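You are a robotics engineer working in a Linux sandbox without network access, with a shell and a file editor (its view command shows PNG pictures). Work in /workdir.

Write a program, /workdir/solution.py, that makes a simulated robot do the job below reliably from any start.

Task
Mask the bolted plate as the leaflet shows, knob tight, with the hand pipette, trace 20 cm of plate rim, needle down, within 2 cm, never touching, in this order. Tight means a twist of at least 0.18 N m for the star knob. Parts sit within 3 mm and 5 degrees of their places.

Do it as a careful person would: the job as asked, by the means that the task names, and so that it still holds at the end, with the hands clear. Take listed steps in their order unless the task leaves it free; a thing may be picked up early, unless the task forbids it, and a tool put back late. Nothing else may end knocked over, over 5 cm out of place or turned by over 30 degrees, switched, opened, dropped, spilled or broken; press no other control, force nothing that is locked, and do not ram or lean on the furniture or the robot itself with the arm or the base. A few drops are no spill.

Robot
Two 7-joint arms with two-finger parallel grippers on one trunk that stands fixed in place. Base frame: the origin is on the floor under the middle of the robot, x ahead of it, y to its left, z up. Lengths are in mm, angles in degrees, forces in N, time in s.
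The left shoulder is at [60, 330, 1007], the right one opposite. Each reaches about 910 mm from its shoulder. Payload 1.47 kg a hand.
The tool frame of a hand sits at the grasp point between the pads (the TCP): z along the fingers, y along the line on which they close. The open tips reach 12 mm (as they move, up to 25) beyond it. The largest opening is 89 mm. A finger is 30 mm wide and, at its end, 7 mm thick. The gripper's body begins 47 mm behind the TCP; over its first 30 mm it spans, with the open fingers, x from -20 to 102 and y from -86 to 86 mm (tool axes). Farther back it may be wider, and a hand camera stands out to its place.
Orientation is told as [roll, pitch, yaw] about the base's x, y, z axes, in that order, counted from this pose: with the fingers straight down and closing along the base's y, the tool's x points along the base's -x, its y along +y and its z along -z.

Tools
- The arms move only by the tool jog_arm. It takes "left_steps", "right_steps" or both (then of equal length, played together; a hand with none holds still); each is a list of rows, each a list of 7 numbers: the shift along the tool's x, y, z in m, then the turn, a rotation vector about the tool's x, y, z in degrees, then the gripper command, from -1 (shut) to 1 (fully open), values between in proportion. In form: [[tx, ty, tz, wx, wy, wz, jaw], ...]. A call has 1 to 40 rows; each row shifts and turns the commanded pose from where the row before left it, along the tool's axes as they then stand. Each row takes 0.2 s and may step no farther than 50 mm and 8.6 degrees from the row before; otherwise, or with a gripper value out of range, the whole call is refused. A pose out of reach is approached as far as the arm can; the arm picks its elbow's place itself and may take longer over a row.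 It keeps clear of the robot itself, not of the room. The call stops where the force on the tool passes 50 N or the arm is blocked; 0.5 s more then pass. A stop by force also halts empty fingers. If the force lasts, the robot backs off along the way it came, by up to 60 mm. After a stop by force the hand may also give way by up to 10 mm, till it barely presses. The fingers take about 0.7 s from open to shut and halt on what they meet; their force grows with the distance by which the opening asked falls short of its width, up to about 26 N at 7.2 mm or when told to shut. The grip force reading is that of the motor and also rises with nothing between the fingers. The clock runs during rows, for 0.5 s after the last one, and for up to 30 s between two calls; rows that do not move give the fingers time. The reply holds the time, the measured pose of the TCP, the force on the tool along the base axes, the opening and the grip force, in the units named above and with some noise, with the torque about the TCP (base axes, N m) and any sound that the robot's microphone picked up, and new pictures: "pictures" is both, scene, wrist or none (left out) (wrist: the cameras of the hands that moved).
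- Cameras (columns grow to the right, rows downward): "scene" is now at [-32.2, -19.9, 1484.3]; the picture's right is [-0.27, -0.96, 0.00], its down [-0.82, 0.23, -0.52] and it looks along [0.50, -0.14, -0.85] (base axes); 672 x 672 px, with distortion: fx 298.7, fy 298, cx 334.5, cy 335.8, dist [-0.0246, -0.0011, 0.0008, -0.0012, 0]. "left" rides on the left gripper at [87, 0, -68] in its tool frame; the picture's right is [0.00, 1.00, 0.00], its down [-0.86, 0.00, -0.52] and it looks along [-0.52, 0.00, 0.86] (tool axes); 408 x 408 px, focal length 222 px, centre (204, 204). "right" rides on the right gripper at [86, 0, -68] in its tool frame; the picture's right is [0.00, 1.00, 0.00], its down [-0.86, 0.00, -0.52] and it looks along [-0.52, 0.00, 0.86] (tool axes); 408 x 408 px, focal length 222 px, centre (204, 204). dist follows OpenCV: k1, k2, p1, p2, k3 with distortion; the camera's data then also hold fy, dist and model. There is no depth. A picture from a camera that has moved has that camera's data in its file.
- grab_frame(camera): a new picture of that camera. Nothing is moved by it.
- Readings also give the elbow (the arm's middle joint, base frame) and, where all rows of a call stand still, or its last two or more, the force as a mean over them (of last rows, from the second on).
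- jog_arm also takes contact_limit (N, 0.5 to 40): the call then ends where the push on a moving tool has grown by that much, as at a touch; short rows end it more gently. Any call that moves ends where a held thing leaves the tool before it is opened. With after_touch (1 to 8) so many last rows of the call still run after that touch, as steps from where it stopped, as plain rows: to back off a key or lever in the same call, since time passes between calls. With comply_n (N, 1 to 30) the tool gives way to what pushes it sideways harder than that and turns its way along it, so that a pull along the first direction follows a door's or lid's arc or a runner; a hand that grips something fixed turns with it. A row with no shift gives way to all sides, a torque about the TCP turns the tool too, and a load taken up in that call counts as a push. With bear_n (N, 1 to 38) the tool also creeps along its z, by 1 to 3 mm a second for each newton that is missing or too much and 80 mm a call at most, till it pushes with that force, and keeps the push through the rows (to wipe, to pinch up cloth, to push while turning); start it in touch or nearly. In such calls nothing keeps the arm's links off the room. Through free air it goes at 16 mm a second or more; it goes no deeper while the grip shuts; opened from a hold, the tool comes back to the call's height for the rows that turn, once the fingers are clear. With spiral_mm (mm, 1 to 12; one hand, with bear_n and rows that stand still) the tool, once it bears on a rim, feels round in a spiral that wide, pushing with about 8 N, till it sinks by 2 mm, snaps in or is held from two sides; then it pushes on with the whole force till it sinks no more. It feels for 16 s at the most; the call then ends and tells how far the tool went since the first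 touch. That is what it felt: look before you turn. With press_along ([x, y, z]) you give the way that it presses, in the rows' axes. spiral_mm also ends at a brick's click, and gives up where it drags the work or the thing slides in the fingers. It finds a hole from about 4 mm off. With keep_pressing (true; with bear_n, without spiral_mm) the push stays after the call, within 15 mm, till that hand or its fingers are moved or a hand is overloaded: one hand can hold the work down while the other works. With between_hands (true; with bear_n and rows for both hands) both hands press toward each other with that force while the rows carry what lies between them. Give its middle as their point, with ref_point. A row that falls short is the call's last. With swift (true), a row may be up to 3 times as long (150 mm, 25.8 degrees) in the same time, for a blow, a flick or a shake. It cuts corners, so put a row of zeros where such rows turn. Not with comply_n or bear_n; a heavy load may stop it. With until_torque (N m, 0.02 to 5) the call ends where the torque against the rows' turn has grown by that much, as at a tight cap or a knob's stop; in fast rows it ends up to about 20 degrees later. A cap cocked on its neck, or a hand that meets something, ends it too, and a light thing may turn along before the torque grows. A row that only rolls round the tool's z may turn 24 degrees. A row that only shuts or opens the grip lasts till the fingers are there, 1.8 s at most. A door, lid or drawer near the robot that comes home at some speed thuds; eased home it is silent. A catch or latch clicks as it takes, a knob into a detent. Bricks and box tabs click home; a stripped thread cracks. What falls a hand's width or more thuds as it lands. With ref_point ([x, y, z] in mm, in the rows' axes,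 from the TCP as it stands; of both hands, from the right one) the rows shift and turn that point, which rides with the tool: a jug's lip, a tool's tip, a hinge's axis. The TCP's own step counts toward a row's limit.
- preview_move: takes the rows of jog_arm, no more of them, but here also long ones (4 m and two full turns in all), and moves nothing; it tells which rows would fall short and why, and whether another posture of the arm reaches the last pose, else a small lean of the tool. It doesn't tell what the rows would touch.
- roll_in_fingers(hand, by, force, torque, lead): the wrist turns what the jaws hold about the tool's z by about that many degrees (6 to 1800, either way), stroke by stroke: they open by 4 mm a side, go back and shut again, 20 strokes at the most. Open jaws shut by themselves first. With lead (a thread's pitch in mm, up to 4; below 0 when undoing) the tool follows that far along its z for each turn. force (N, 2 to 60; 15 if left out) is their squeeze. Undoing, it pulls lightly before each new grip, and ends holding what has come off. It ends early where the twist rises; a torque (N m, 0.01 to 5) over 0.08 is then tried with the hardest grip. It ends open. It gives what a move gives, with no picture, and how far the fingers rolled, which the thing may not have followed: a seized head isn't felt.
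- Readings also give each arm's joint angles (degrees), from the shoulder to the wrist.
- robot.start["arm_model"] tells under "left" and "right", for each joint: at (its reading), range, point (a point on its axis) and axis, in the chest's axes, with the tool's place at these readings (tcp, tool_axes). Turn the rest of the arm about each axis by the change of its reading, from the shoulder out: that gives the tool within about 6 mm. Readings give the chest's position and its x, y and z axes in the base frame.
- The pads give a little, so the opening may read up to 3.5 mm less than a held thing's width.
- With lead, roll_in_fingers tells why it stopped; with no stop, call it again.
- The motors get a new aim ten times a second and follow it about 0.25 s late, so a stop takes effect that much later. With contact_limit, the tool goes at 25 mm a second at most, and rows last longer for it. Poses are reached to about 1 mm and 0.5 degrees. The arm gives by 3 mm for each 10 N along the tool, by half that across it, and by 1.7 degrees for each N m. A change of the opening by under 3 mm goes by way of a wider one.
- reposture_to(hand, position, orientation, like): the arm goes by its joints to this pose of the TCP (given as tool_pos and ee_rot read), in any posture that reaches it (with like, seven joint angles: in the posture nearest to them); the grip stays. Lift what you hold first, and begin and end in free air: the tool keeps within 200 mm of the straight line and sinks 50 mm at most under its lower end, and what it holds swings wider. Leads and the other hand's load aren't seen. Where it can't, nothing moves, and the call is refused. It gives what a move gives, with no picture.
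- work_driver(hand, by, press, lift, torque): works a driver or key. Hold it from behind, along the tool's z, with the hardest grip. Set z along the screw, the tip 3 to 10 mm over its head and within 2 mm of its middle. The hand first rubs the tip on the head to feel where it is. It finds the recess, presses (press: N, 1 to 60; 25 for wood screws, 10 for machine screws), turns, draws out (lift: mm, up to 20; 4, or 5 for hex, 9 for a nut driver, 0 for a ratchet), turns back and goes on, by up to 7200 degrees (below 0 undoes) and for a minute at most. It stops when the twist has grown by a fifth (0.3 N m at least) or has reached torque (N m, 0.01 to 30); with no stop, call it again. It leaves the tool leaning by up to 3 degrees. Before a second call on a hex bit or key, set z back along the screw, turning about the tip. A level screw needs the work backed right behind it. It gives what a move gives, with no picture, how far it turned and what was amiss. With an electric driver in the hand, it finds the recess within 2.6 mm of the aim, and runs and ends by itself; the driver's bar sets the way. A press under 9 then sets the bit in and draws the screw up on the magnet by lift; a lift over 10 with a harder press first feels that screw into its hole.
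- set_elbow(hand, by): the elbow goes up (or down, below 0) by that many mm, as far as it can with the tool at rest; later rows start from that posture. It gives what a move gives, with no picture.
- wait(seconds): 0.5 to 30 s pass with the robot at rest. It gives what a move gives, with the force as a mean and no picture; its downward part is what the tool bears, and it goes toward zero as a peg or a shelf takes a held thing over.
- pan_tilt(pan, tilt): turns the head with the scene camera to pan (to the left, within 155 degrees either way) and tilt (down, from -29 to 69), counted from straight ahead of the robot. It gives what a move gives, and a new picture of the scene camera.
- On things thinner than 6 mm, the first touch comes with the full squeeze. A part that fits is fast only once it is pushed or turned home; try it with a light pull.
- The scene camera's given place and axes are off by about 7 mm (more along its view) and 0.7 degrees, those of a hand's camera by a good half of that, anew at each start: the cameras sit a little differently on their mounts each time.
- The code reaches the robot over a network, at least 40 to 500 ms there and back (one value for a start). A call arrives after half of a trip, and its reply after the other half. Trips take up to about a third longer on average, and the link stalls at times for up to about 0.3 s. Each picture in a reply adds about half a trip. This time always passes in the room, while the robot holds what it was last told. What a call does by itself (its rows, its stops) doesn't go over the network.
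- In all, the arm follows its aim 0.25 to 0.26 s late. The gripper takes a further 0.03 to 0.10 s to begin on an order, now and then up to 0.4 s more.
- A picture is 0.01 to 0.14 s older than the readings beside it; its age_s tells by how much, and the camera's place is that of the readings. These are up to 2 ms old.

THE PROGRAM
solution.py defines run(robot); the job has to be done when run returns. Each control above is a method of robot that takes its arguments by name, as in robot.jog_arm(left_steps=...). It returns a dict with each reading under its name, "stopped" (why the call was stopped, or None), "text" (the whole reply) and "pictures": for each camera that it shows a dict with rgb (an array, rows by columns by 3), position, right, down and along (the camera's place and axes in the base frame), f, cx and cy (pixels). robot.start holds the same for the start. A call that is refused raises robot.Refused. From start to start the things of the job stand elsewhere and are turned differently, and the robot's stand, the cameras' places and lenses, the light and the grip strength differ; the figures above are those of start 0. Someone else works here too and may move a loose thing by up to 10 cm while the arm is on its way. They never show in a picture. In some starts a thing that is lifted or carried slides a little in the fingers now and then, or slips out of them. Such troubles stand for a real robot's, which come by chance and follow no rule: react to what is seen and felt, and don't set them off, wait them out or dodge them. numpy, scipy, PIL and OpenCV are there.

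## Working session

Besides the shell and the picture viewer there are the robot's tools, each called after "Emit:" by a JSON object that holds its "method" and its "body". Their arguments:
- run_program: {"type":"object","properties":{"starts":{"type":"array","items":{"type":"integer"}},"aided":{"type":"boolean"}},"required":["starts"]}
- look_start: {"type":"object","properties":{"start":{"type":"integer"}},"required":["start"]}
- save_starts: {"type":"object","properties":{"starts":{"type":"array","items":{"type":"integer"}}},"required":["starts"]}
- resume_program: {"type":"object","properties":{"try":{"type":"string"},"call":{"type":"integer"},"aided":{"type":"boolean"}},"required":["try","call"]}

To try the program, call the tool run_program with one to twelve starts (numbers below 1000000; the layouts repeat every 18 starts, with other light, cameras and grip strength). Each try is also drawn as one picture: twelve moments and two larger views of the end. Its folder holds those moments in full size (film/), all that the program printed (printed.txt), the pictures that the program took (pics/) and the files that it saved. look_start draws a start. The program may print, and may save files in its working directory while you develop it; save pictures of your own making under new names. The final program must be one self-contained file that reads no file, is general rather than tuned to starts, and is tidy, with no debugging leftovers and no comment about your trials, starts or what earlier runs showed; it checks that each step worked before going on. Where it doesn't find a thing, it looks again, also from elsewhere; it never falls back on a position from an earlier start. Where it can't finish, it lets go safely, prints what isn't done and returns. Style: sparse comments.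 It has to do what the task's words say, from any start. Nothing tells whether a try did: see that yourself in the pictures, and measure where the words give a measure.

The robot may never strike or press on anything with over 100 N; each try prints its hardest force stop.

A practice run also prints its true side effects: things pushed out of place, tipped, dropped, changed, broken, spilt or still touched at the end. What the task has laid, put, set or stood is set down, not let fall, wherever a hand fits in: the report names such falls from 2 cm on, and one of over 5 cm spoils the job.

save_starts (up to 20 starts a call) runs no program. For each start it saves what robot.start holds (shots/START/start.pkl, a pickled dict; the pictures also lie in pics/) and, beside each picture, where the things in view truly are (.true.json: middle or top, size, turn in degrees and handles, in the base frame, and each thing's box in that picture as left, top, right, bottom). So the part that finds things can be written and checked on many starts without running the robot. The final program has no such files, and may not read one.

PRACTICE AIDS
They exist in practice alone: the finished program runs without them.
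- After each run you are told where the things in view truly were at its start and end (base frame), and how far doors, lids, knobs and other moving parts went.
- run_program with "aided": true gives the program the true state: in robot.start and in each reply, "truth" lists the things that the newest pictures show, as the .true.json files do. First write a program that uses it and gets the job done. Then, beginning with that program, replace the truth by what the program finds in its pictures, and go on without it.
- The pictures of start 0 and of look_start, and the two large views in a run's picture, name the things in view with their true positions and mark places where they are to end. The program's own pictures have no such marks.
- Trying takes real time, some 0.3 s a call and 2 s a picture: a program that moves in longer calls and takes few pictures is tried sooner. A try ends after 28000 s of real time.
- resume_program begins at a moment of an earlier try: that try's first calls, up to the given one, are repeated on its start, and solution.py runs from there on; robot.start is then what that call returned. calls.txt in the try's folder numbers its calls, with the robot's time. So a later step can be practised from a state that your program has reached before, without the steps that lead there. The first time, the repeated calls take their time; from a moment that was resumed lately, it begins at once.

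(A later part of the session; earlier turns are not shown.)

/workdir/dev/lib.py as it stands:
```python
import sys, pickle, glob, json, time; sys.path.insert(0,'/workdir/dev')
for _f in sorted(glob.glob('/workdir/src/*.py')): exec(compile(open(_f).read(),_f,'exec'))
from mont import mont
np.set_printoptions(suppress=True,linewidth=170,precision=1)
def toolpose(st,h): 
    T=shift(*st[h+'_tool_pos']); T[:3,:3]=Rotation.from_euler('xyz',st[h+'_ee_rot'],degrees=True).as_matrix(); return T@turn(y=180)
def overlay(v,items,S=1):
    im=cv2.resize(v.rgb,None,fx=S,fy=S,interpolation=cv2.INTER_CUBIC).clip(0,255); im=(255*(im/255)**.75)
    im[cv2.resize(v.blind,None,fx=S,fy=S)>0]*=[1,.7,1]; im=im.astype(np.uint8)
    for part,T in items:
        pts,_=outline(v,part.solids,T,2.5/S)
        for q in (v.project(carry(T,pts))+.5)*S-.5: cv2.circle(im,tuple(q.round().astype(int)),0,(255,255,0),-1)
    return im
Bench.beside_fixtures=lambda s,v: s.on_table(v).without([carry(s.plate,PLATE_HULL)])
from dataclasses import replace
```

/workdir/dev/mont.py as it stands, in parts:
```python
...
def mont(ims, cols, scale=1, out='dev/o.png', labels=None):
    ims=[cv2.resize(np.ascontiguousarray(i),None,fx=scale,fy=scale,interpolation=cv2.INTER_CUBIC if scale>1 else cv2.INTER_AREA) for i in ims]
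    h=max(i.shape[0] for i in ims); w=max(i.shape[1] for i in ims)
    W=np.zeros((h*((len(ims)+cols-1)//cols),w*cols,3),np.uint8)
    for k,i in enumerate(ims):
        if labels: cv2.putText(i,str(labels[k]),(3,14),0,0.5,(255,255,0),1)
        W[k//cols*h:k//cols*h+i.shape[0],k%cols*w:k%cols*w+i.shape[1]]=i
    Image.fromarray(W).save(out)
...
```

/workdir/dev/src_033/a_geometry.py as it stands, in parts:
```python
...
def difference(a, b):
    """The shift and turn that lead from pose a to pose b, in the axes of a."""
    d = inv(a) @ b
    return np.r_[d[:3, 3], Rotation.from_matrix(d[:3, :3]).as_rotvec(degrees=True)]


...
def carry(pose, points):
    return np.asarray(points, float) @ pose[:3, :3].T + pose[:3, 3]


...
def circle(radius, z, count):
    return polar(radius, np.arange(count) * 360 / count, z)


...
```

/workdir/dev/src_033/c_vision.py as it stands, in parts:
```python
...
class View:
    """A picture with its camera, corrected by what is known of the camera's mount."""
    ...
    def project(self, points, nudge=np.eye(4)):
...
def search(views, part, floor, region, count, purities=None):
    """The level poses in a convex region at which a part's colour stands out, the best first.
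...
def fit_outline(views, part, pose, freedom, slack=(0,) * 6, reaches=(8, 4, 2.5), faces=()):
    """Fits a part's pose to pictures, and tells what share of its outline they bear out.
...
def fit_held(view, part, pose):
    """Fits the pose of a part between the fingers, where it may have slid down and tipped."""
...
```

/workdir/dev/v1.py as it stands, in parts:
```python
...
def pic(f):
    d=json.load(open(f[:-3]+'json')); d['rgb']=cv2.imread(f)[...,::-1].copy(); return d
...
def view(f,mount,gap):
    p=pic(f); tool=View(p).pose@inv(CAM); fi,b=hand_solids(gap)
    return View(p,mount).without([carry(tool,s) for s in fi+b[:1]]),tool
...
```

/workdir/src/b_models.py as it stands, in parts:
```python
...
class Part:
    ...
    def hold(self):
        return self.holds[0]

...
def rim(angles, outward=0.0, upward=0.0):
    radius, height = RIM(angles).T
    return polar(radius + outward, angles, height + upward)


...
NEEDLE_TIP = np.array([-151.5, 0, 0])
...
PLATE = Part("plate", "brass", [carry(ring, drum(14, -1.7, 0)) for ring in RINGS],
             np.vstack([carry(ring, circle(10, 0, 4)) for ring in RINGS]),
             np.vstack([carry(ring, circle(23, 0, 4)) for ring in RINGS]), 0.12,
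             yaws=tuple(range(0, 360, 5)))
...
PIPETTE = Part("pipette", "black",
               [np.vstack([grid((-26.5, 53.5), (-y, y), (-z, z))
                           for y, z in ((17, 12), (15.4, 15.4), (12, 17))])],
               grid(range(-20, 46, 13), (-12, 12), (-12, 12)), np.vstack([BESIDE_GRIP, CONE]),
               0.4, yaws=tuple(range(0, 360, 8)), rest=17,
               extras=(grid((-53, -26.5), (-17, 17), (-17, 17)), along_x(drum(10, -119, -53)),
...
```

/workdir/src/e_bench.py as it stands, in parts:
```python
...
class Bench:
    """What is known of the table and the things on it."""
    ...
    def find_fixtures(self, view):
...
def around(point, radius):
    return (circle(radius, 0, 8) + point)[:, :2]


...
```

Emit:
{"method": "run_program", "body": {"starts": [609,610,611,612,613,614,615,616,617,618,619,620]}}

```text
start 609: the program ran to its end; ended at 697 s after 281 calls; force stops 0; side effects: none; picture: runs/037_start609/film.png
truly, at the start (base frame, mm): masking disc middle [564.0, 172.0, 751.0], turned -118.0 degrees; star knob middle [394.0, -583.0, 752.0], turned -64.0 degrees; masking bung middle [254.0, 272.0, 762.0], turned -95.0 degrees; masking bung middle [249.0, 224.0, 762.0], turned -95.0 degrees; masking bung middle [245.0, 177.0, 762.0], turned -95.0 degrees; masking bung middle [301.0, 268.0, 762.0], turned -95.0 degrees; masking bung middle [297.0, 220.0, 762.0], turned -95.0 degrees; masking bung middle [293.0, 172.0, 762.0], turned -95.0 degrees; masking bung middle [349.0, 264.0, 762.0], turned -95.0 degrees; masking bung middle [345.0, 216.0, 762.0], turned -95.0 degrees; masking bung middle [341.0, 168.0, 762.0], turned -95.0 degrees; hand pipette middle [378.0, -461.0, 757.0],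 turned -118.0 degrees; bolted seat plate middle [413.0, -150.0, 791.0], turned -90.0 degrees; leaflet middle [661.0, -175.0, 873.0], turned -88.0 degrees; plug rack middle [297.0, 220.0, 748.0], turned -95.0 degrees
truly, at the end (base frame, mm): masking disc middle [415.0, -149.0, 784.0], turned -134.0 degrees; star knob middle [415.0, -150.0, 807.0], turned -57.0 degrees; masking bung middle [490.0, -54.0, 790.0], turned -121.0 degrees; masking bung middle [524.0, -150.0, 790.0], turned -167.0 degrees; masking bung middle [515.0, -98.0, 790.0], turned 156.0 degrees; masking bung middle [490.0, -246.0, 790.0], turned 176.0 degrees; masking bung middle [515.0, -202.0, 790.0], turned -168.0 degrees; masking bung middle [427.0, 31.0, 812.0], turned -137.0 degrees; masking bung middle [427.0, -331.0, 812.0], turned -142.0 degrees; masking bung middle [541.0, -53.0, 810.0], turned -116.0 degrees; masking bung middle [541.0, -247.0, 810.0], turned -145.0 degrees; hand pipette middle [378.0, -459.0, 757.0], turned -118.0 degrees; bolted seat plate middle [413.0, -150.0, 791.0], turned -90.0 degrees

start 610: the program ran to its end; ended at 656 s after 287 calls; force stops 0; side effects: none; picture: runs/037_start610/film.png
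truly, at the start (base frame, mm): masking disc middle [533.0, 208.0, 751.0], turned -113.0 degrees; star knob middle [274.0, -557.0, 752.0], turned -96.0 degrees; masking bung middle [250.0, 207.0, 762.0], turned -75.0 degrees; masking bung middle [263.0, 160.0, 762.0], turned -75.0 degrees; masking bung middle [275.0, 114.0, 762.0], turned -75.0 degrees; masking bung middle [297.0, 219.0, 762.0], turned -75.0 degrees; masking bung middle [309.0, 172.0, 762.0], turned -75.0 degrees; masking bung middle [321.0, 126.0, 762.0], turned -75.0 degrees; masking bung middle [343.0, 231.0, 762.0], turned -75.0 degrees; masking bung middle [355.0, 185.0, 762.0], turned -75.0 degrees; masking bung middle [368.0, 138.0, 762.0], turned -75.0 degrees; hand pipette middle [328.0, -476.0, 757.0], turned -82.0 degrees; bolted seat plate middle [413.0, -150.0, 791.0], turned -90.0 degrees; plug rack middle [309.0, 172.0, 748.0], turned -75.0 degrees; leaflet middle [727.0, -164.0, 873.0], turned -95.0 degrees
truly, at the end (base frame, mm): masking disc middle [415.0, -151.0, 784.0], turned -128.0 degrees; star knob middle [415.0, -150.0, 807.0], turned -57.0 degrees; masking bung middle [524.0, -150.0, 790.0], turned -164.0 degrees; masking bung middle [515.0, -202.0, 790.0], turned -119.0 degrees; masking bung middle [490.0, -246.0, 790.0], turned -179.0 degrees; masking bung middle [515.0, -98.0, 790.0], turned -75.0 degrees; masking bung middle [490.0, -54.0, 790.0], turned -88.0 degrees; masking bung middle [541.0, -247.0, 810.0], turned 148.0 degrees; masking bung middle [427.0, -331.0, 812.0], turned -137.0 degrees; masking bung middle [541.0, -53.0, 810.0], turned -110.0 degrees; masking bung middle [427.0, 31.0, 812.0], turned -137.0 degrees; hand pipette middle [328.0, -477.0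, 757.0], turned -81.0 degrees; bolted seat plate middle [413.0, -150.0, 791.0], turned -90.0 degrees

start 611: the program ran to its end; ended at 652 s after 275 calls; force stops 0; side effects: none; picture: runs/037_start611/film.png
truly, at the start (base frame, mm): masking disc middle [566.0, 227.0, 751.0], turned -107.0 degrees; star knob middle [341.0, -606.0, 752.0], turned -126.0 degrees; masking bung middle [256.0, 234.0, 762.0], turned -76.0 degrees; masking bung middle [268.0, 188.0, 762.0], turned -76.0 degrees; masking bung middle [280.0, 141.0, 762.0], turned -76.0 degrees; masking bung middle [303.0, 246.0, 762.0], turned -76.0 degrees; masking bung middle [314.0, 200.0, 762.0], turned -76.0 degrees; masking bung middle [326.0, 153.0, 762.0], turned -76.0 degrees; masking bung middle [349.0, 258.0, 762.0], turned -76.0 degrees; masking bung middle [361.0, 212.0, 762.0], turned -76.0 degrees; masking bung middle [373.0, 165.0, 762.0], turned -76.0 degrees; hand pipette middle [476.0, -444.0, 757.0], turned -101.0 degrees; bolted seat plate middle [413.0, -150.0, 791.0], turned -90.0 degrees; leaflet middle [693.0, -146.0, 873.0], turned -108.0 degrees; plug rack middle [314.0, 200.0, 748.0], turned -76.0 degrees
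truly, at the end (base frame, mm): masking disc middle [416.0, -150.0, 784.0], turned -122.0 degrees; star knob middle [415.0, -150.0, 807.0], turned -118.0 degrees; masking bung middle [515.0, -98.0, 790.0], turned -149.0 degrees; masking bung middle [524.0, -150.0, 790.0], turned -163.0 degrees; masking bung middle [490.0, -54.0, 790.0], turned -88.0 degrees; masking bung middle [490.0, -246.0, 790.0], turned -121.0 degrees; masking bung middle [515.0, -202.0, 790.0], turned -148.0 degrees; masking bung middle [427.0, 31.0, 812.0], turned -89.0 degrees; masking bung middle [427.0, -331.0, 812.0], turned -122.0 degrees; masking bung middle [541.0, -53.0, 810.0], turned -110.0 degrees; masking bung middle [541.0, -247.0, 810.0], turned -156.0 degrees; hand pipette middle [476.0, -443.0, 757.0], turned -101.0 degrees; bolted seat plate middle [413.0, -150.0, 791.0], turned -90.0 degrees

start 612: the program ran to its end; ended at 696 s after 286 calls; force stops 0; side effects: none; picture: runs/037_start612/film.png
truly, at the start (base frame, mm): masking disc middle [495.0, 219.0, 751.0], turned -85.0 degrees; star knob middle [416.0, -610.0, 752.0], turned -111.0 degrees; masking bung middle [270.0, 282.0, 762.0], turned -89.0 degrees; masking bung middle [271.0, 234.0, 762.0], turned -89.0 degrees; masking bung middle [272.0, 186.0, 762.0], turned -89.0 degrees; masking bung middle [318.0, 283.0, 762.0], turned -89.0 degrees; masking bung middle [319.0, 235.0, 762.0], turned -89.0 degrees; masking bung middle [320.0, 187.0, 762.0], turned -89.0 degrees; masking bung middle [366.0, 285.0, 762.0], turned -89.0 degrees; masking bung middle [367.0, 237.0, 762.0], turned -89.0 degrees; masking bung middle [368.0, 189.0, 762.0], turned -89.0 degrees; hand pipette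 middle [343.0, -444.0, 757.0], turned -90.0 degrees; bolted seat plate middle [413.0, -150.0, 791.0], turned -90.0 degrees; plug rack middle [319.0, 235.0, 748.0], turned -89.0 degrees; leaflet middle [732.0, 76.0, 873.0], turned -102.0 degrees
truly, at the end (base frame, mm): masking disc middle [416.0, -150.0, 784.0], turned -86.0 degrees; star knob middle [415.0, -150.0, 807.0], turned -117.0 degrees; masking bung middle [490.0, -54.0, 790.0], turned -165.0 degrees; masking bung middle [524.0, -150.0, 790.0], turned -179.0 degrees; masking bung middle [515.0, -98.0, 790.0], turned 179.0 degrees; masking bung middle [490.0, -246.0, 790.0], turned -133.0 degrees; masking bung middle [515.0, -202.0, 790.0], turned -162.0 degrees; masking bung middle [541.0, -53.0, 810.0], turned -48.0 degrees; masking bung middle [427.0, -331.0, 812.0], turned -151.0 degrees; masking bung middle [427.0, 31.0, 812.0], turned -89.0 degrees; masking bung middle [541.0, -247.0, 810.0], turned -35.0 degrees; hand pipette middle [343.0, -443.0, 757.0], turned -90.0 degrees; bolted seat plate middle [413.0, -150.0, 791.0], turned -90.0 degrees

start 613: the program ran to its end; ended at 726 s after 292 calls; force stops 0; side effects: none; picture: runs/037_start613/film.png
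truly, at the start (base frame, mm): masking disc middle [553.0, 181.0, 751.0], turned -95.0 degrees; star knob middle [315.0, -593.0, 752.0], turned -88.0 degrees; masking bung middle [274.0, 226.0, 762.0], turned -87.0 degrees; masking bung middle [276.0, 178.0, 762.0], turned -87.0 degrees; masking bung middle [279.0, 131.0, 762.0], turned -87.0 degrees; masking bung middle [322.0, 229.0, 762.0], turned -87.0 degrees; masking bung middle [324.0, 181.0, 762.0], turned -87.0 degrees; masking bung middle [327.0, 133.0, 762.0], turned -87.0 degrees; masking bung middle [370.0, 231.0, 762.0], turned -87.0 degrees; masking bung middle [372.0, 183.0, 762.0], turned -87.0 degrees; masking bung middle [375.0, 135.0, 762.0], turned -87.0 degrees; hand pipette middle [478.0, -518.0, 757.0], turned -127.0 degrees; bolted seat plate middle [413.0, -150.0, 791.0], turned -90.0 degrees; plug rack middle [324.0, 181.0, 748.0], turned -87.0 degrees; leaflet middle [749.0, -123.0, 873.0], turned -90.0 degrees
truly, at the end (base frame, mm): masking disc middle [415.0, -150.0, 784.0], turned -110.0 degrees; star knob middle [415.0, -150.0, 807.0], turned -58.0 degrees; masking bung middle [524.0, -150.0, 790.0], turned -176.0 degrees; masking bung middle [515.0, -98.0, 790.0], turned -145.0 degrees; masking bung middle [490.0, -54.0, 790.0], turned -178.0 degrees; masking bung middle [490.0, -246.0, 790.0], turned -133.0 degrees; masking bung middle [515.0, -202.0, 790.0], turned -119.0 degrees; masking bung middle [541.0, -247.0, 810.0], turned 133.0 degrees; masking bung middle [427.0, -331.0, 812.0], turned -148.0 degrees; masking bung middle [541.0, -53.0, 810.0], turned -106.0 degrees; masking bung middle [427.0, 31.0, 812.0], turned -117.0 degrees; hand pipette middle [477.0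, -517.0, 757.0], turned -127.0 degrees; bolted seat plate middle [413.0, -150.0, 791.0], turned -90.0 degrees

start 614: the program ran to its end; ended at 765 s after 288 calls; force stops 0; side effects: none; picture: runs/037_start614/film.png
truly, at the start (base frame, mm): masking disc middle [482.0, 217.0, 751.0], turned -90.0 degrees; star knob middle [395.0, -565.0, 752.0], turned -96.0 degrees; masking bung middle [266.0, 233.0, 762.0], turned -91.0 degrees; masking bung middle [265.0, 185.0, 762.0], turned -91.0 degrees; masking bung middle [264.0, 137.0, 762.0], turned -91.0 degrees; masking bung middle [314.0, 233.0, 762.0], turned -91.0 degrees; masking bung middle [313.0, 185.0, 762.0], turned -91.0 degrees; masking bung middle [312.0, 137.0, 762.0], turned -91.0 degrees; masking bung middle [362.0, 232.0, 762.0], turned -91.0 degrees; masking bung middle [361.0, 184.0, 762.0], turned -91.0 degrees; masking bung middle [360.0, 136.0, 762.0], turned -91.0 degrees; hand pipette middle [479.0, -445.0, 757.0], turned -67.0 degrees; bolted seat plate middle [413.0, -150.0, 791.0], turned -90.0 degrees; plug rack middle [313.0, 185.0, 748.0], turned -91.0 degrees; leaflet middle [716.0, -26.0, 873.0], turned -98.0 degrees
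truly, at the end (base frame, mm): masking disc middle [416.0, -150.0, 784.0], turned -89.0 degrees; star knob middle [415.0, -150.0, 807.0], turned -117.0 degrees; masking bung middle [524.0, -150.0, 790.0], turned -164.0 degrees; masking bung middle [515.0, -98.0, 790.0], turned -104.0 degrees; masking bung middle [515.0, -202.0, 790.0], turned -164.0 degrees; masking bung middle [490.0, -246.0, 790.0], turned 180.0 degrees; masking bung middle [490.0, -54.0, 790.0], turned 178.0 degrees; masking bung middle [541.0, -247.0, 810.0], turned 147.0 degrees; masking bung middle [427.0, -331.0, 812.0], turned -123.0 degrees; masking bung middle [541.0, -53.0, 810.0], turned -111.0 degrees; masking bung middle [427.0, 31.0, 812.0], turned -138.0 degrees; hand pipette middle [477.0, -443.0, 757.0], turned -67.0 degrees; bolted seat plate middle [413.0, -150.0, 791.0], turned -90.0 degrees

start 615: the program ran to its end; ended at 698 s after 308 calls; force stops 0; side effects: none; picture: runs/037_start615/film.png
truly, at the start (base frame, mm): masking disc middle [702.0, 202.0, 751.0], turned -93.0 degrees; star knob middle [471.0, -553.0, 752.0], turned -120.0 degrees; masking bung middle [422.0, 269.0, 762.0], turned -98.0 degrees; masking bung middle [416.0, 222.0, 762.0], turned -98.0 degrees; masking bung middle [409.0, 174.0, 762.0], turned -98.0 degrees; masking bung middle [470.0, 263.0, 762.0], turned -98.0 degrees; masking bung middle [463.0, 215.0, 762.0], turned -98.0 degrees; masking bung middle [457.0, 167.0, 762.0], turned -98.0 degrees; masking bung middle [518.0, 256.0, 762.0], turned -98.0 degrees; masking bung middle [511.0, 208.0, 762.0], turned -98.0 degrees; masking bung middle [504.0, 161.0, 762.0], turned -98.0 degrees; hand pipette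 middle [658.0, -402.0, 757.0], turned -78.0 degrees; bolted seat plate middle [563.0, -100.0, 791.0], turned -90.0 degrees; plug rack middle [463.0, 215.0, 748.0], turned -98.0 degrees
truly, at the end (base frame, mm): masking disc middle [566.0, -100.0, 784.0], turned -90.0 degrees; star knob middle [565.0, -100.0, 807.0], turned -117.0 degrees; masking bung middle [640.0, -4.0, 790.0], turned -79.0 degrees; masking bung middle [665.0, -48.0, 790.0], turned -157.0 degrees; masking bung middle [674.0, -100.0, 790.0], turned 170.0 degrees; masking bung middle [640.0, -196.0, 790.0], turned -129.0 degrees; masking bung middle [665.0, -152.0, 790.0], turned -156.0 degrees; masking bung middle [577.0, 81.0, 812.0], turned -80.0 degrees; masking bung middle [691.0, -197.0, 810.0], turned -115.0 degrees; masking bung middle [691.0, -3.0, 810.0], turned -34.0 degrees; masking bung middle [577.0, -281.0, 812.0], turned 159.0 degrees; hand pipette middle [660.0, -402.0, 757.0], turned -78.0 degrees; bolted seat plate middle [563.0, -100.0, 791.0], turned -90.0 degrees

start 616: the program ran to its end; ended at 736 s after 279 calls; force stops 0; side effects: none; picture: runs/037_start616/film.png
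truly, at the start (base frame, mm): masking disc middle [615.0, 48.0, 751.0], turned -74.0 degrees; star knob middle [330.0, -646.0, 752.0], turned -99.0 degrees; masking bung middle [329.0, 76.0, 762.0], turned -102.0 degrees; masking bung middle [319.0, 29.0, 762.0], turned -102.0 degrees; masking bung middle [309.0, -18.0, 762.0], turned -102.0 degrees; masking bung middle [376.0, 66.0, 762.0], turned -102.0 degrees; masking bung middle [366.0, 19.0, 762.0], turned -102.0 degrees; masking bung middle [356.0, -28.0, 762.0], turned -102.0 degrees; masking bung middle [423.0, 55.0, 762.0], turned -102.0 degrees; masking bung middle [413.0, 9.0, 762.0], turned -102.0 degrees; masking bung middle [402.0, -38.0, 762.0], turned -102.0 degrees; hand pipette middle [555.0, -652.0, 757.0], turned -72.0 degrees; bolted seat plate middle [462.0, -300.0, 791.0], turned -90.0 degrees; plug rack middle [366.0, 19.0, 748.0], turned -102.0 degrees; leaflet middle [738.0, -329.0, 873.0], turned -110.0 degrees
truly, at the end (base frame, mm): masking disc middle [464.0, -300.0, 784.0], turned -106.0 degrees; star knob middle [465.0, -300.0, 807.0], turned -58.0 degrees; masking bung middle [574.0, -300.0, 790.0], turned -162.0 degrees; masking bung middle [565.0, -248.0, 790.0], turned -148.0 degrees; masking bung middle [540.0, -396.0, 790.0], turned -176.0 degrees; masking bung middle [565.0, -352.0, 790.0], turned -146.0 degrees; masking bung middle [540.0, -204.0, 790.0], turned -132.0 degrees; masking bung middle [477.0, -119.0, 812.0], turned 168.0 degrees; masking bung middle [591.0, -203.0, 810.0], turned -107.0 degrees; masking bung middle [591.0, -397.0, 810.0], turned 152.0 degrees; masking bung middle [477.0, -481.0, 812.0], turned 140.0 degrees; hand pipette middle [556.0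, -652.0, 757.0], turned -72.0 degrees; bolted seat plate middle [462.0, -300.0, 791.0], turned -90.0 degrees

start 617: the program ran to its end; ended at 654 s after 284 calls; force stops 0; side effects: none; picture: runs/037_start617/film.png
truly, at the start (base frame, mm): masking disc middle [571.0, 217.0, 751.0], turned -57.0 degrees; star knob middle [350.0, -603.0, 752.0], turned -98.0 degrees; masking bung middle [245.0, 201.0, 762.0], turned -88.0 degrees; masking bung middle [247.0, 153.0, 762.0], turned -88.0 degrees; masking bung middle [249.0, 105.0, 762.0], turned -88.0 degrees; masking bung middle [293.0, 203.0, 762.0], turned -88.0 degrees; masking bung middle [295.0, 155.0, 762.0], turned -88.0 degrees; masking bung middle [297.0, 107.0, 762.0], turned -88.0 degrees; masking bung middle [341.0, 205.0, 762.0], turned -88.0 degrees; masking bung middle [343.0, 157.0, 762.0], turned -88.0 degrees; masking bung middle [345.0, 109.0, 762.0], turned -88.0 degrees; hand pipette middle [348.0, -462.0, 757.0], turned -73.0 degrees; bolted seat plate middle [413.0, -150.0, 791.0], turned -90.0 degrees; leaflet middle [746.0, -168.0, 873.0], turned -93.0 degrees; plug rack middle [295.0, 155.0, 748.0], turned -88.0 degrees
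truly, at the end (base frame, mm): masking disc middle [415.0, -151.0, 784.0], turned -71.0 degrees; star knob middle [415.0, -150.0, 807.0], turned -61.0 degrees; masking bung middle [524.0, -150.0, 790.0], turned -161.0 degrees; masking bung middle [515.0, -98.0, 790.0], turned -163.0 degrees; masking bung middle [490.0, -246.0, 790.0], turned -161.0 degrees; masking bung middle [515.0, -202.0, 790.0], turned -161.0 degrees; masking bung middle [490.0, -54.0, 790.0], turned -135.0 degrees; masking bung middle [427.0, 31.0, 812.0], turned -165.0 degrees; masking bung middle [541.0, -53.0, 810.0], turned -108.0 degrees; masking bung middle [541.0, -247.0, 810.0], turned 173.0 degrees; masking bung middle [427.0, -331.0, 812.0], turned 152.0 degrees; hand pipette middle [349.0, -462.0, 757.0], turned -73.0 degrees; bolted seat plate middle [413.0, -150.0, 791.0], turned -90.0 degrees

start 618: the program ran to its end; ended at 700 s after 313 calls; force stops 0; side effects: none; picture: runs/037_start618/film.png
truly, at the start (base frame, mm): masking disc middle [489.0, 162.0, 751.0], turned -102.0 degrees; star knob middle [245.0, -436.0, 752.0], turned -70.0 degrees; masking bung middle [251.0, 233.0, 762.0], turned -88.0 degrees; masking bung middle [253.0, 185.0, 762.0], turned -88.0 degrees; masking bung middle [254.0, 137.0, 762.0], turned -88.0 degrees; masking bung middle [299.0, 235.0, 762.0], turned -88.0 degrees; masking bung middle [300.0, 187.0, 762.0], turned -88.0 degrees; masking bung middle [302.0, 139.0, 762.0], turned -88.0 degrees; masking bung middle [347.0, 237.0, 762.0], turned -88.0 degrees; masking bung middle [348.0, 189.0, 762.0], turned -88.0 degrees; masking bung middle [350.0, 141.0, 762.0], turned -88.0 degrees; hand pipette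 middle [469.0, -443.0, 757.0], turned -114.0 degrees; bolted seat plate middle [413.0, -150.0, 791.0], turned -90.0 degrees; plug rack middle [300.0, 187.0, 748.0], turned -88.0 degrees; leaflet middle [725.0, -33.0, 873.0], turned -100.0 degrees
truly, at the end (base frame, mm): masking disc middle [416.0, -150.0, 784.0], turned -144.0 degrees; star knob middle [415.0, -150.0, 807.0], turned -117.0 degrees; masking bung middle [524.0, -150.0, 790.0], turned -177.0 degrees; masking bung middle [515.0, -98.0, 790.0], turned -178.0 degrees; masking bung middle [490.0, -54.0, 790.0], turned -85.0 degrees; masking bung middle [490.0, -246.0, 790.0], turned -147.0 degrees; masking bung middle [515.0, -202.0, 790.0], turned -117.0 degrees; masking bung middle [541.0, -247.0, 810.0], turned 153.0 degrees; masking bung middle [427.0, -331.0, 812.0], turned -135.0 degrees; masking bung middle [541.0, -53.0, 810.0], turned -107.0 degrees; masking bung middle [427.0, 31.0, 812.0], turned -118.0 degrees; hand pipette middle [470.0, -442.0, 757.0], turned -114.0 degrees; bolted seat plate middle [413.0, -150.0, 791.0], turned -90.0 degrees

start 619: the program ran to its end; ended at 711 s after 292 calls; force stops 0; side effects: none; picture: runs/037_start619/film.png
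truly, at the start (base frame, mm): masking disc middle [493.0, 226.0, 751.0], turned -77.0 degrees; star knob middle [416.0, -575.0, 752.0], turned -106.0 degrees; masking bung middle [251.0, 247.0, 762.0], turned -84.0 degrees; masking bung middle [256.0, 199.0, 762.0], turned -84.0 degrees; masking bung middle [261.0, 152.0, 762.0], turned -84.0 degrees; masking bung middle [299.0, 252.0, 762.0], turned -84.0 degrees; masking bung middle [304.0, 204.0, 762.0], turned -84.0 degrees; masking bung middle [308.0, 156.0, 762.0], turned -84.0 degrees; masking bung middle [347.0, 257.0, 762.0], turned -84.0 degrees; masking bung middle [351.0, 209.0, 762.0], turned -84.0 degrees; masking bung middle [356.0, 161.0, 762.0], turned -84.0 degrees; hand pipette middle [459.0, -509.0, 757.0], turned -85.0 degrees; bolted seat plate middle [413.0, -150.0, 791.0], turned -90.0 degrees; plug rack middle [304.0, 204.0, 748.0], turned -84.0 degrees; leaflet middle [734.0, 4.0, 873.0], turned -84.0 degrees
truly, at the end (base frame, mm): masking disc middle [415.0, -151.0, 784.0], turned -85.0 degrees; star knob middle [415.0, -150.0, 807.0], turned -116.0 degrees; masking bung middle [524.0, -150.0, 790.0], turned -173.0 degrees; masking bung middle [515.0, -98.0, 790.0], turned -110.0 degrees; masking bung middle [490.0, -54.0, 790.0], turned -86.0 degrees; masking bung middle [490.0, -246.0, 790.0], turned -162.0 degrees; masking bung middle [515.0, -202.0, 790.0], turned 173.0 degrees; masking bung middle [541.0, -53.0, 810.0], turned -93.0 degrees; masking bung middle [427.0, -331.0, 812.0], turned -158.0 degrees; masking bung middle [427.0, 31.0, 812.0], turned -103.0 degrees; masking bung middle [541.0, -247.0, 810.0], turned -164.0 degrees; hand pipette middle [460.0, -510.0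, 757.0], turned -84.0 degrees; bolted seat plate middle [413.0, -150.0, 791.0], turned -90.0 degrees

start 620: the program ran to its end; ended at 663 s after 301 calls; force stops 0; side effects: none; picture: runs/037_start620/film.png
truly, at the start (base frame, mm): masking disc middle [538.0, 194.0, 751.0], turned -92.0 degrees; star knob middle [278.0, -440.0, 752.0], turned -89.0 degrees; masking bung middle [257.0, 253.0, 762.0], turned -96.0 degrees; masking bung middle [253.0, 206.0, 762.0], turned -96.0 degrees; masking bung middle [248.0, 158.0, 762.0], turned -96.0 degrees; masking bung middle [305.0, 249.0, 762.0], turned -96.0 degrees; masking bung middle [300.0, 201.0, 762.0], turned -96.0 degrees; masking bung middle [296.0, 153.0, 762.0], turned -96.0 degrees; masking bung middle [353.0, 244.0, 762.0], turned -96.0 degrees; masking bung middle [348.0, 196.0, 762.0], turned -96.0 degrees; masking bung middle [343.0, 148.0, 762.0], turned -96.0 degrees; hand pipette middle [473.0, -489.0, 757.0], turned -91.0 degrees; bolted seat plate middle [413.0, -150.0, 791.0], turned -90.0 degrees; plug rack middle [300.0, 201.0, 748.0], turned -96.0 degrees
truly, at the end (base frame, mm): masking disc middle [415.0, -151.0, 784.0], turned -107.0 degrees; star knob middle [415.0, -150.0, 807.0], turned 179.0 degrees; masking bung middle [490.0, -54.0, 790.0], turned -171.0 degrees; masking bung middle [524.0, -150.0, 790.0], turned -169.0 degrees; masking bung middle [515.0, -202.0, 790.0], turned -170.0 degrees; masking bung middle [490.0, -246.0, 790.0], turned -125.0 degrees; masking bung middle [515.0, -98.0, 790.0], turned 175.0 degrees; masking bung middle [541.0, -247.0, 810.0], turned -147.0 degrees; masking bung middle [427.0, -331.0, 812.0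], turned -157.0 degrees; masking bung middle [541.0, -53.0, 810.0], turned -117.0 degrees; masking bung middle [427.0, 31.0, 812.0], turned -144.0 degrees; hand pipette middle [474.0, -490.0, 757.0], turned -91.0 degrees; bolted seat plate middle [413.0, -150.0, 791.0], turned -90.0 degrees
```

```bash
cd /workdir; cat dev/v1.py; cat runs/037*/printed.txt; timeout 560 python3 dev/v1.py 'runs/037_start*'
```

```text
import os; os.environ['OMP_NUM_THREADS']=os.environ['OPENBLAS_NUM_THREADS']='1'
exec(open('/workdir/dev/lib.py').read()); cv2.setNumThreads(1)
def pic(f):
    d=json.load(open(f[:-3]+'json')); d['rgb']=cv2.imread(f)[...,::-1].copy(); return d
CAM=shift(86.5,0,-68); CAM[:3,:3]=np.transpose([[0,1,0],[-.8559,0,-.5171],[-.5171,0,.8559]])
def view(f,mount,gap):
    p=pic(f); tool=View(p).pose@inv(CAM); fi,b=hand_solids(gap)
    return View(p,mount).without([carry(tool,s) for s in fi+b[:1]]),tool
def one(r):
    fs=sorted(glob.glob(r+'/pics/*.png'))[3:]; h=fs[-1].split('_')[-1]
    B=Bench(); B.find_fixtures(View(pic([f for f in fs if 'scene' in f][0])))
    vs=[view(f,np.eye(4),89)[0] for f in fs if f.endswith(h)][:5]
    fit=fit_outline(vs,PLATE,search(vs[:1],PLATE,740,around(B.plate[:3,3],70),1)[0],(10,10,3,0,0,4),(4,4,4,.5,.5,.5),reaches=(12,8,5,3,2))
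    e=carry(fit.pose,rim(np.arange(0,360,.1),1.3)); s=np.r_[0,np.cumsum(norm(np.diff(e,axis=0),axis=1))]
    grip=PIPETTE.hold.grip; D=[];S=[];T=[];Bo=[];last=None
    for f in fs[-16:]:
        if 'scene' in f: continue
        v,tool=view(f,fit.mount,34)
        if (tool@grip)[2,0]<.9: continue
        g=fit_held(v,PIPETTE,tool@grip); tip=carry(g.pose,NEEDLE_TIP); k=norm(e-tip,axis=1).argmin()
        D.append(norm(tip-e[k])); S.append(s[k] if k<1800 else s[k]-s[-1]); T.append(np.degrees(np.arccos(g.pose[2,0]))); Bo.append(g.borne); last=(v,g.pose) if len(D)==5 else last
    start=S[0]; D=D[1:]
    return f"{r[-6:]} plate {fit.pose[:3,3]} stations {len(D)} needle-rim {min(D):.1f}..{max(D):.1f} mm, along rim {abs(S[-1]-start):.0f} mm, lean max {max(T):.1f}, outline {min(Bo):.2f}",overlay(last[0],[(PIPETTE,last[1])])
from multiprocessing import Pool
with Pool(2) as P: out=P.map(one,sorted(glob.glob(sys.argv[1])))
for l,_ in out: print(l)
mont([i for _,i in out],4,.75,labels=[l[:6] for l,_ in out])
art609 plate [ 413.9 -149.9  739.7] stations 7 needle-rim 9.6..11.2 mm, along rim 269 mm, lean max 1.0, outline 0.78
art610 plate [ 413.5 -150.6  739.5] stations 7 needle-rim 9.5..11.6 mm, along rim 272 mm, lean max nan, outline 0.74
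art611 plate [ 413.9 -150.2  739. ] stations 7 needle-rim 8.9..10.2 mm, along rim 272 mm, lean max nan, outline 0.79
art612 plate [ 413.8 -150.1  739.6] stations 7 needle-rim 7.7..11.9 mm, along rim 243 mm, lean max 9.0, outline 0.50
art613 plate [ 413.7 -150.7  739.6] stations 7 needle-rim 8.5..12.6 mm, along rim 275 mm, lean max 0.9, outline 0.77
art614 plate [ 413.6 -150.2  739.4] stations 7 needle-rim 9.9..11.1 mm, along rim 273 mm, lean max 0.7, outline 0.73
art615 plate [563.8 -99.8 739.6] stations 7 needle-rim 7.9..12.1 mm, along rim 270 mm, lean max nan, outline 0.76
art616 plate [ 463.9 -300.2  739.5] stations 7 needle-rim 8.3..11.2 mm, along rim 274 mm, lean max nan, outline 0.73
art617 plate [ 413.6 -150.2  739.7] stations 7 needle-rim 3.0..11.1 mm, along rim 256 mm, lean max 6.5, outline 0.55
art618 plate [ 413.3 -150.9  739.6] stations 7 needle-rim 7.5..11.1 mm, along rim 270 mm, lean max 1.8, outline 0.68
art619 plate [ 412.7 -150.6  739.4] stations 7 needle-rim 9.9..11.7 mm, along rim 272 mm, lean max 0.8, outline 0.72
art620 plate [ 413.3 -150.   740.1] stations 7 needle-rim 9.7..10.4 mm, along rim 273 mm, lean max nan, outline 0.73/workdir/dev/v1.py:21: RuntimeWarning: invalid value encountered in arccos
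  D.append(norm(tip-e[k])); S.append(s[k] if k<1800 else s[k]-s[-1]); T.append(np.degrees(np.arccos(g.pose[2,0]))); Bo.append(g.borne); last=(v,g.pose) if len(D)==5 else last
/workdir/dev/v1.py:21: RuntimeWarning: invalid value encountered in arccos
  D.append(norm(tip-e[k])); S.append(s[k] if k<1800 else s[k]-s[-1]); T.append(np.degrees(np.arccos(g.pose[2,0]))); Bo.append(g.borne); last=(v,g.pose) if len(D)==5 else last
```

View /workdir/runs/037_start614/film.png

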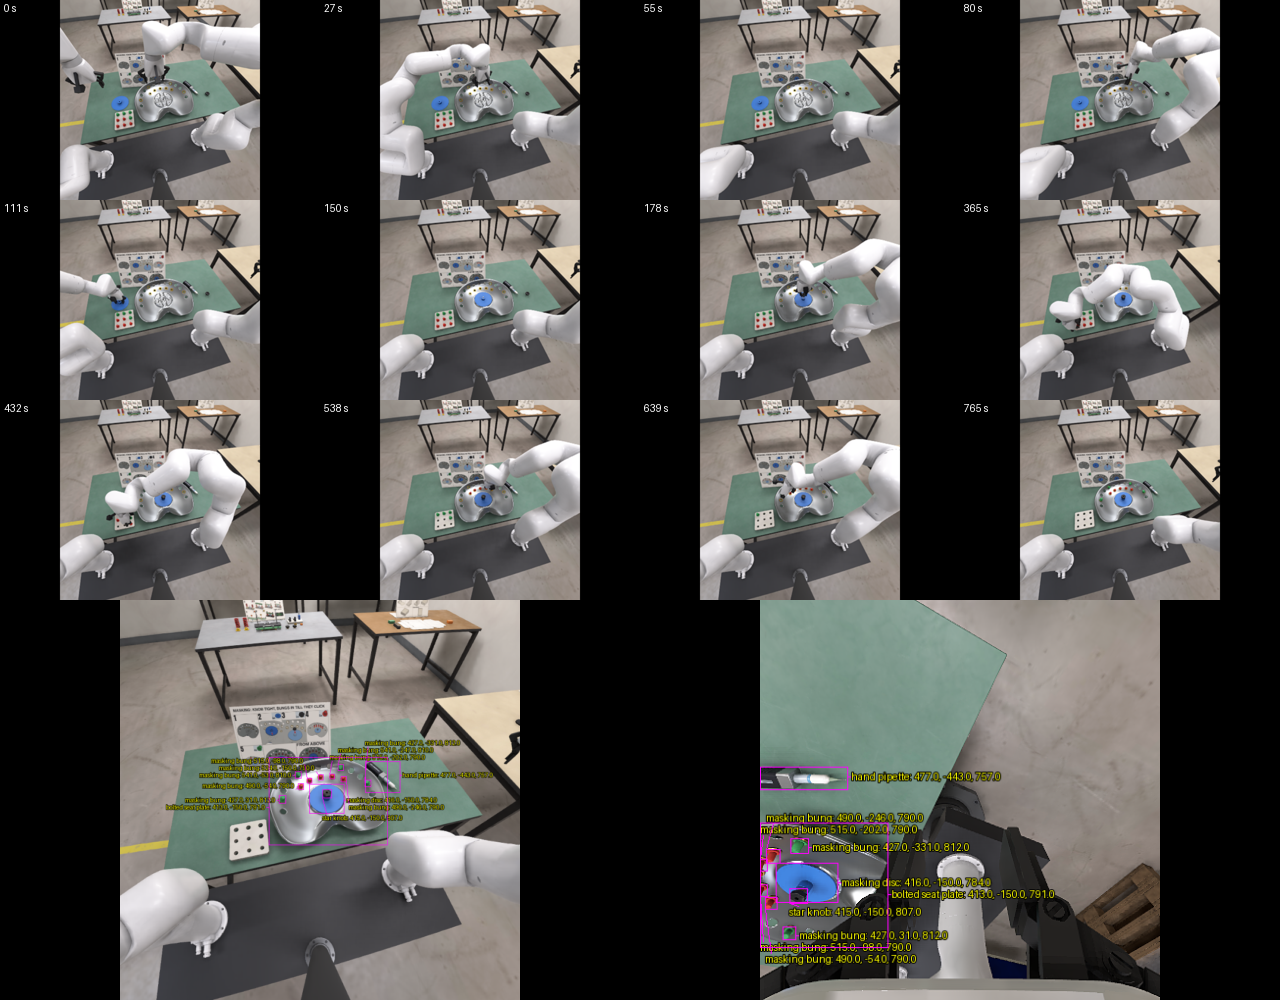

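```bash
cd /workdir; sed -e '/^from multiprocessing/,$d' dev/v1.py > dev/v2.py; cat >> dev/v2.py <<'E'
ims=[];lab=[]
for r in sys.argv[1:]:
    fs=sorted(glob.glob(r+'/pics/*.png'))[3:]; h=fs[-1].split('_')[-1]
    B=Bench(); B.find_fixtures(View(pic([f for f in fs if 'scene' in f][0])))
    vs=[view(f,np.eye(4),89)[0] for f in fs if f.endswith(h)][:5]
    fit=fit_outline(vs,PLATE,search(vs[:1],PLATE,740,around(B.plate[:3,3],70),1)[0],(10,10,3,0,0,4),(4,4,4,.5,.5,.5),reaches=(12,8,5,3,2))
    e=carry(fit.pose,rim(np.arange(0,360,.1),1.3)); grip=PIPETTE.hold.grip
    for f in fs[-12:]:
        v,tool=view(f,fit.mount,34); g=fit_held(v,PIPETTE,tool@grip)
        tip=carry(g.pose,NEEDLE_TIP); k=norm(e-tip,axis=1).argmin(); t0=carry(tool@grip,NEEDLE_TIP)
        print(f[-30:],difference(tool@grip,g.pose),round(g.borne,2),'to rim',tip-e[k],'nominal',round(norm(e-t0,axis=1).min(),1),'hand lean',round(np.degrees(np.arccos(min((tool@grip)[2,0],1))),1))
        if (tool@grip)[2,0]<.9: continue
        im=overlay(v,[(PIPETTE,g.pose)])
        for t,c in ((tip,(255,0,0)),(t0,(0,0,255))): cv2.circle(im,tuple(v.project(t).round().astype(int)),3,c,1)
        ims.append(im); lab.append(r[-3:]+' '+f[-13:-10])
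mont(ims,4,1,labels=lab)
E
python3 dev/v2.py runs/037_start612 runs/037_start617
```

```text
37_start612/pics/290_right.png [ -0.6  -0.3  -4.7 -10.3   0.8   0.5] 0.63 to rim [-35.5 -86.  -45.9] nominal 101.6 hand lean 89.9
37_start612/pics/294_right.png [-0.5 -0.1 -9.8 -0.4  1.1 -0. ] 0.65 to rim [-40.9 -86.5   3. ] nominal 97.4 hand lean 90.0
37_start612/pics/296_right.png [-10.2   0.5  -1.5  -3.2  -3.1  -0.2] 0.55 to rim [ 7.  -3.9 41. ] nominal 51.8 hand lean 1.0
37_start612/pics/298_right.png [-1.2 -0.2 -0.1 -1.8  8.9  0.1] 0.51 to rim [-7.4 -0.6  9.2] nominal 8.4 hand lean 1.1
37_start612/pics/300_right.png [-1.9 -0.2 -0.7 -2.   9.6  0.1] 0.5 to rim [-8.  -0.   7.8] nominal 8.9 hand lean 0.9
37_start612/pics/302_right.png [-2.1 -0.  -0.9 -2.3  9.8  0.1] 0.5 to rim [-6.   0.5  5.4] nominal 8.7 hand lean 0.5
37_start612/pics/305_right.png [-1.9 -0.1 -0.7 -2.1  9.4  0.1] 0.53 to rim [-6.5 -0.2  6.5] nominal 9.5 hand lean 1.0
37_start612/pics/307_right.png [-1.7 -0.2 -0.5 -2.4  9.3  0.1] 0.53 to rim [-5.6 -2.   5. ] nominal 7.8 hand lean 0.6
37_start612/pics/309_right.png [-1.9 -0.2 -0.7 -2.3  9.5  0.1] 0.54 to rim [-6.3 -4.1  5.1] nominal 7.9 hand lean 0.7
37_start612/pics/311_right.png [-1.4 -0.2 -0.3 -2.3  9.  -0. ] 0.55 to rim [-4.3 -3.8  5.2] nominal 8.1 hand lean 1.1
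37_start612/pics/314_right.png [-0.6 -0.  -9.7  0.2  1.2  0. ] 0.65 to rim [-38.8 -82.5   7.7] nominal 93.6 hand lean 88.9
37_start612/pics/320_right.png [ 0.9  0.   1.1  3.8 -0.4 -0. ] 0.09 to rim [-43.5 -98.3  14.5] nominal 108.8 hand lean 89.1
37_start617/pics/286_right.png [  1.1  -0.3  -1.8 -10.5  -0.5   0. ] 0.64 to rim [ -42.1 -126.2  -50.2] nominal 142.1 hand lean 89.8
37_start617/pics/290_right.png [ 0.7  0.  -7.4  1.1 -1.1 -0. ] 0.65 to rim [ -45.4 -127.    -4.6] nominal 137.6 hand lean 89.9
37_start617/pics/292_right.png [ 0.6 -0.  -8.4 -2.4  0.9  0.1] 0.78 to rim [ 3.8 -5.5 48.2] nominal 48.5 hand lean 0.9
37_start617/pics/294_right.png [ 0.5  0.1 -8.4 -2.1  0.4  0. ] 0.71 to rim [ 5.3 -1.4  8.4] nominal 9.1 hand lean 0.5
37_start617/pics/296_right.png [ 0.6  0.2 -8.4 -1.   0.6 -0. ] 0.8 to rim [ 4.8 -0.4  9.6] nominal 9.7 hand lean 1.0
37_start617/pics/298_right.png [ 1.8  0.1 -4.1  0.5  1.3 -0. ] 0.58 to rim [2.5 0.3 9.6] nominal 8.2 hand lean 0.9
37_start617/pics/300_right.png [ 0.5  0.1 -8.4 -1.3  0.6 -0. ] 0.8 to rim [5.4 1.3 9.6] nominal 9.2 hand lean 0.8
37_start617/pics/302_right.png [ 0.6  0.2 -8.3 -1.1  0.8 -0. ] 0.79 to rim [3.7 1.8 9. ] nominal 8.2 hand lean 1.0
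37_start617/pics/304_right.png [ 0.7  0.2 -8.3 -1.   0.8  0. ] 0.75 to rim [4. 3. 9.] nominal 8.5 hand lean 1.0
37_start617/pics/306_right.png [-9.5  0.2 -1.8 -2.1  7.6 -0. ] 0.55 to rim [-1.2 -1.  -2.6] nominal 8.1 hand lean 0.8
37_start617/pics/310_right.png [ 0.7  0.3 -7.9  0.1  1.4 -0. ] 0.69 to rim [ -45.5 -123.     4.3] nominal 132.7 hand lean 89.3
37_start617/pics/316_right.png [-1.4  0.  -0.5 -7.9  5.9  0. ] 0.21 to rim [ -48.8 -133.3   26.9] nominal 140.9 hand lean 89.1
```

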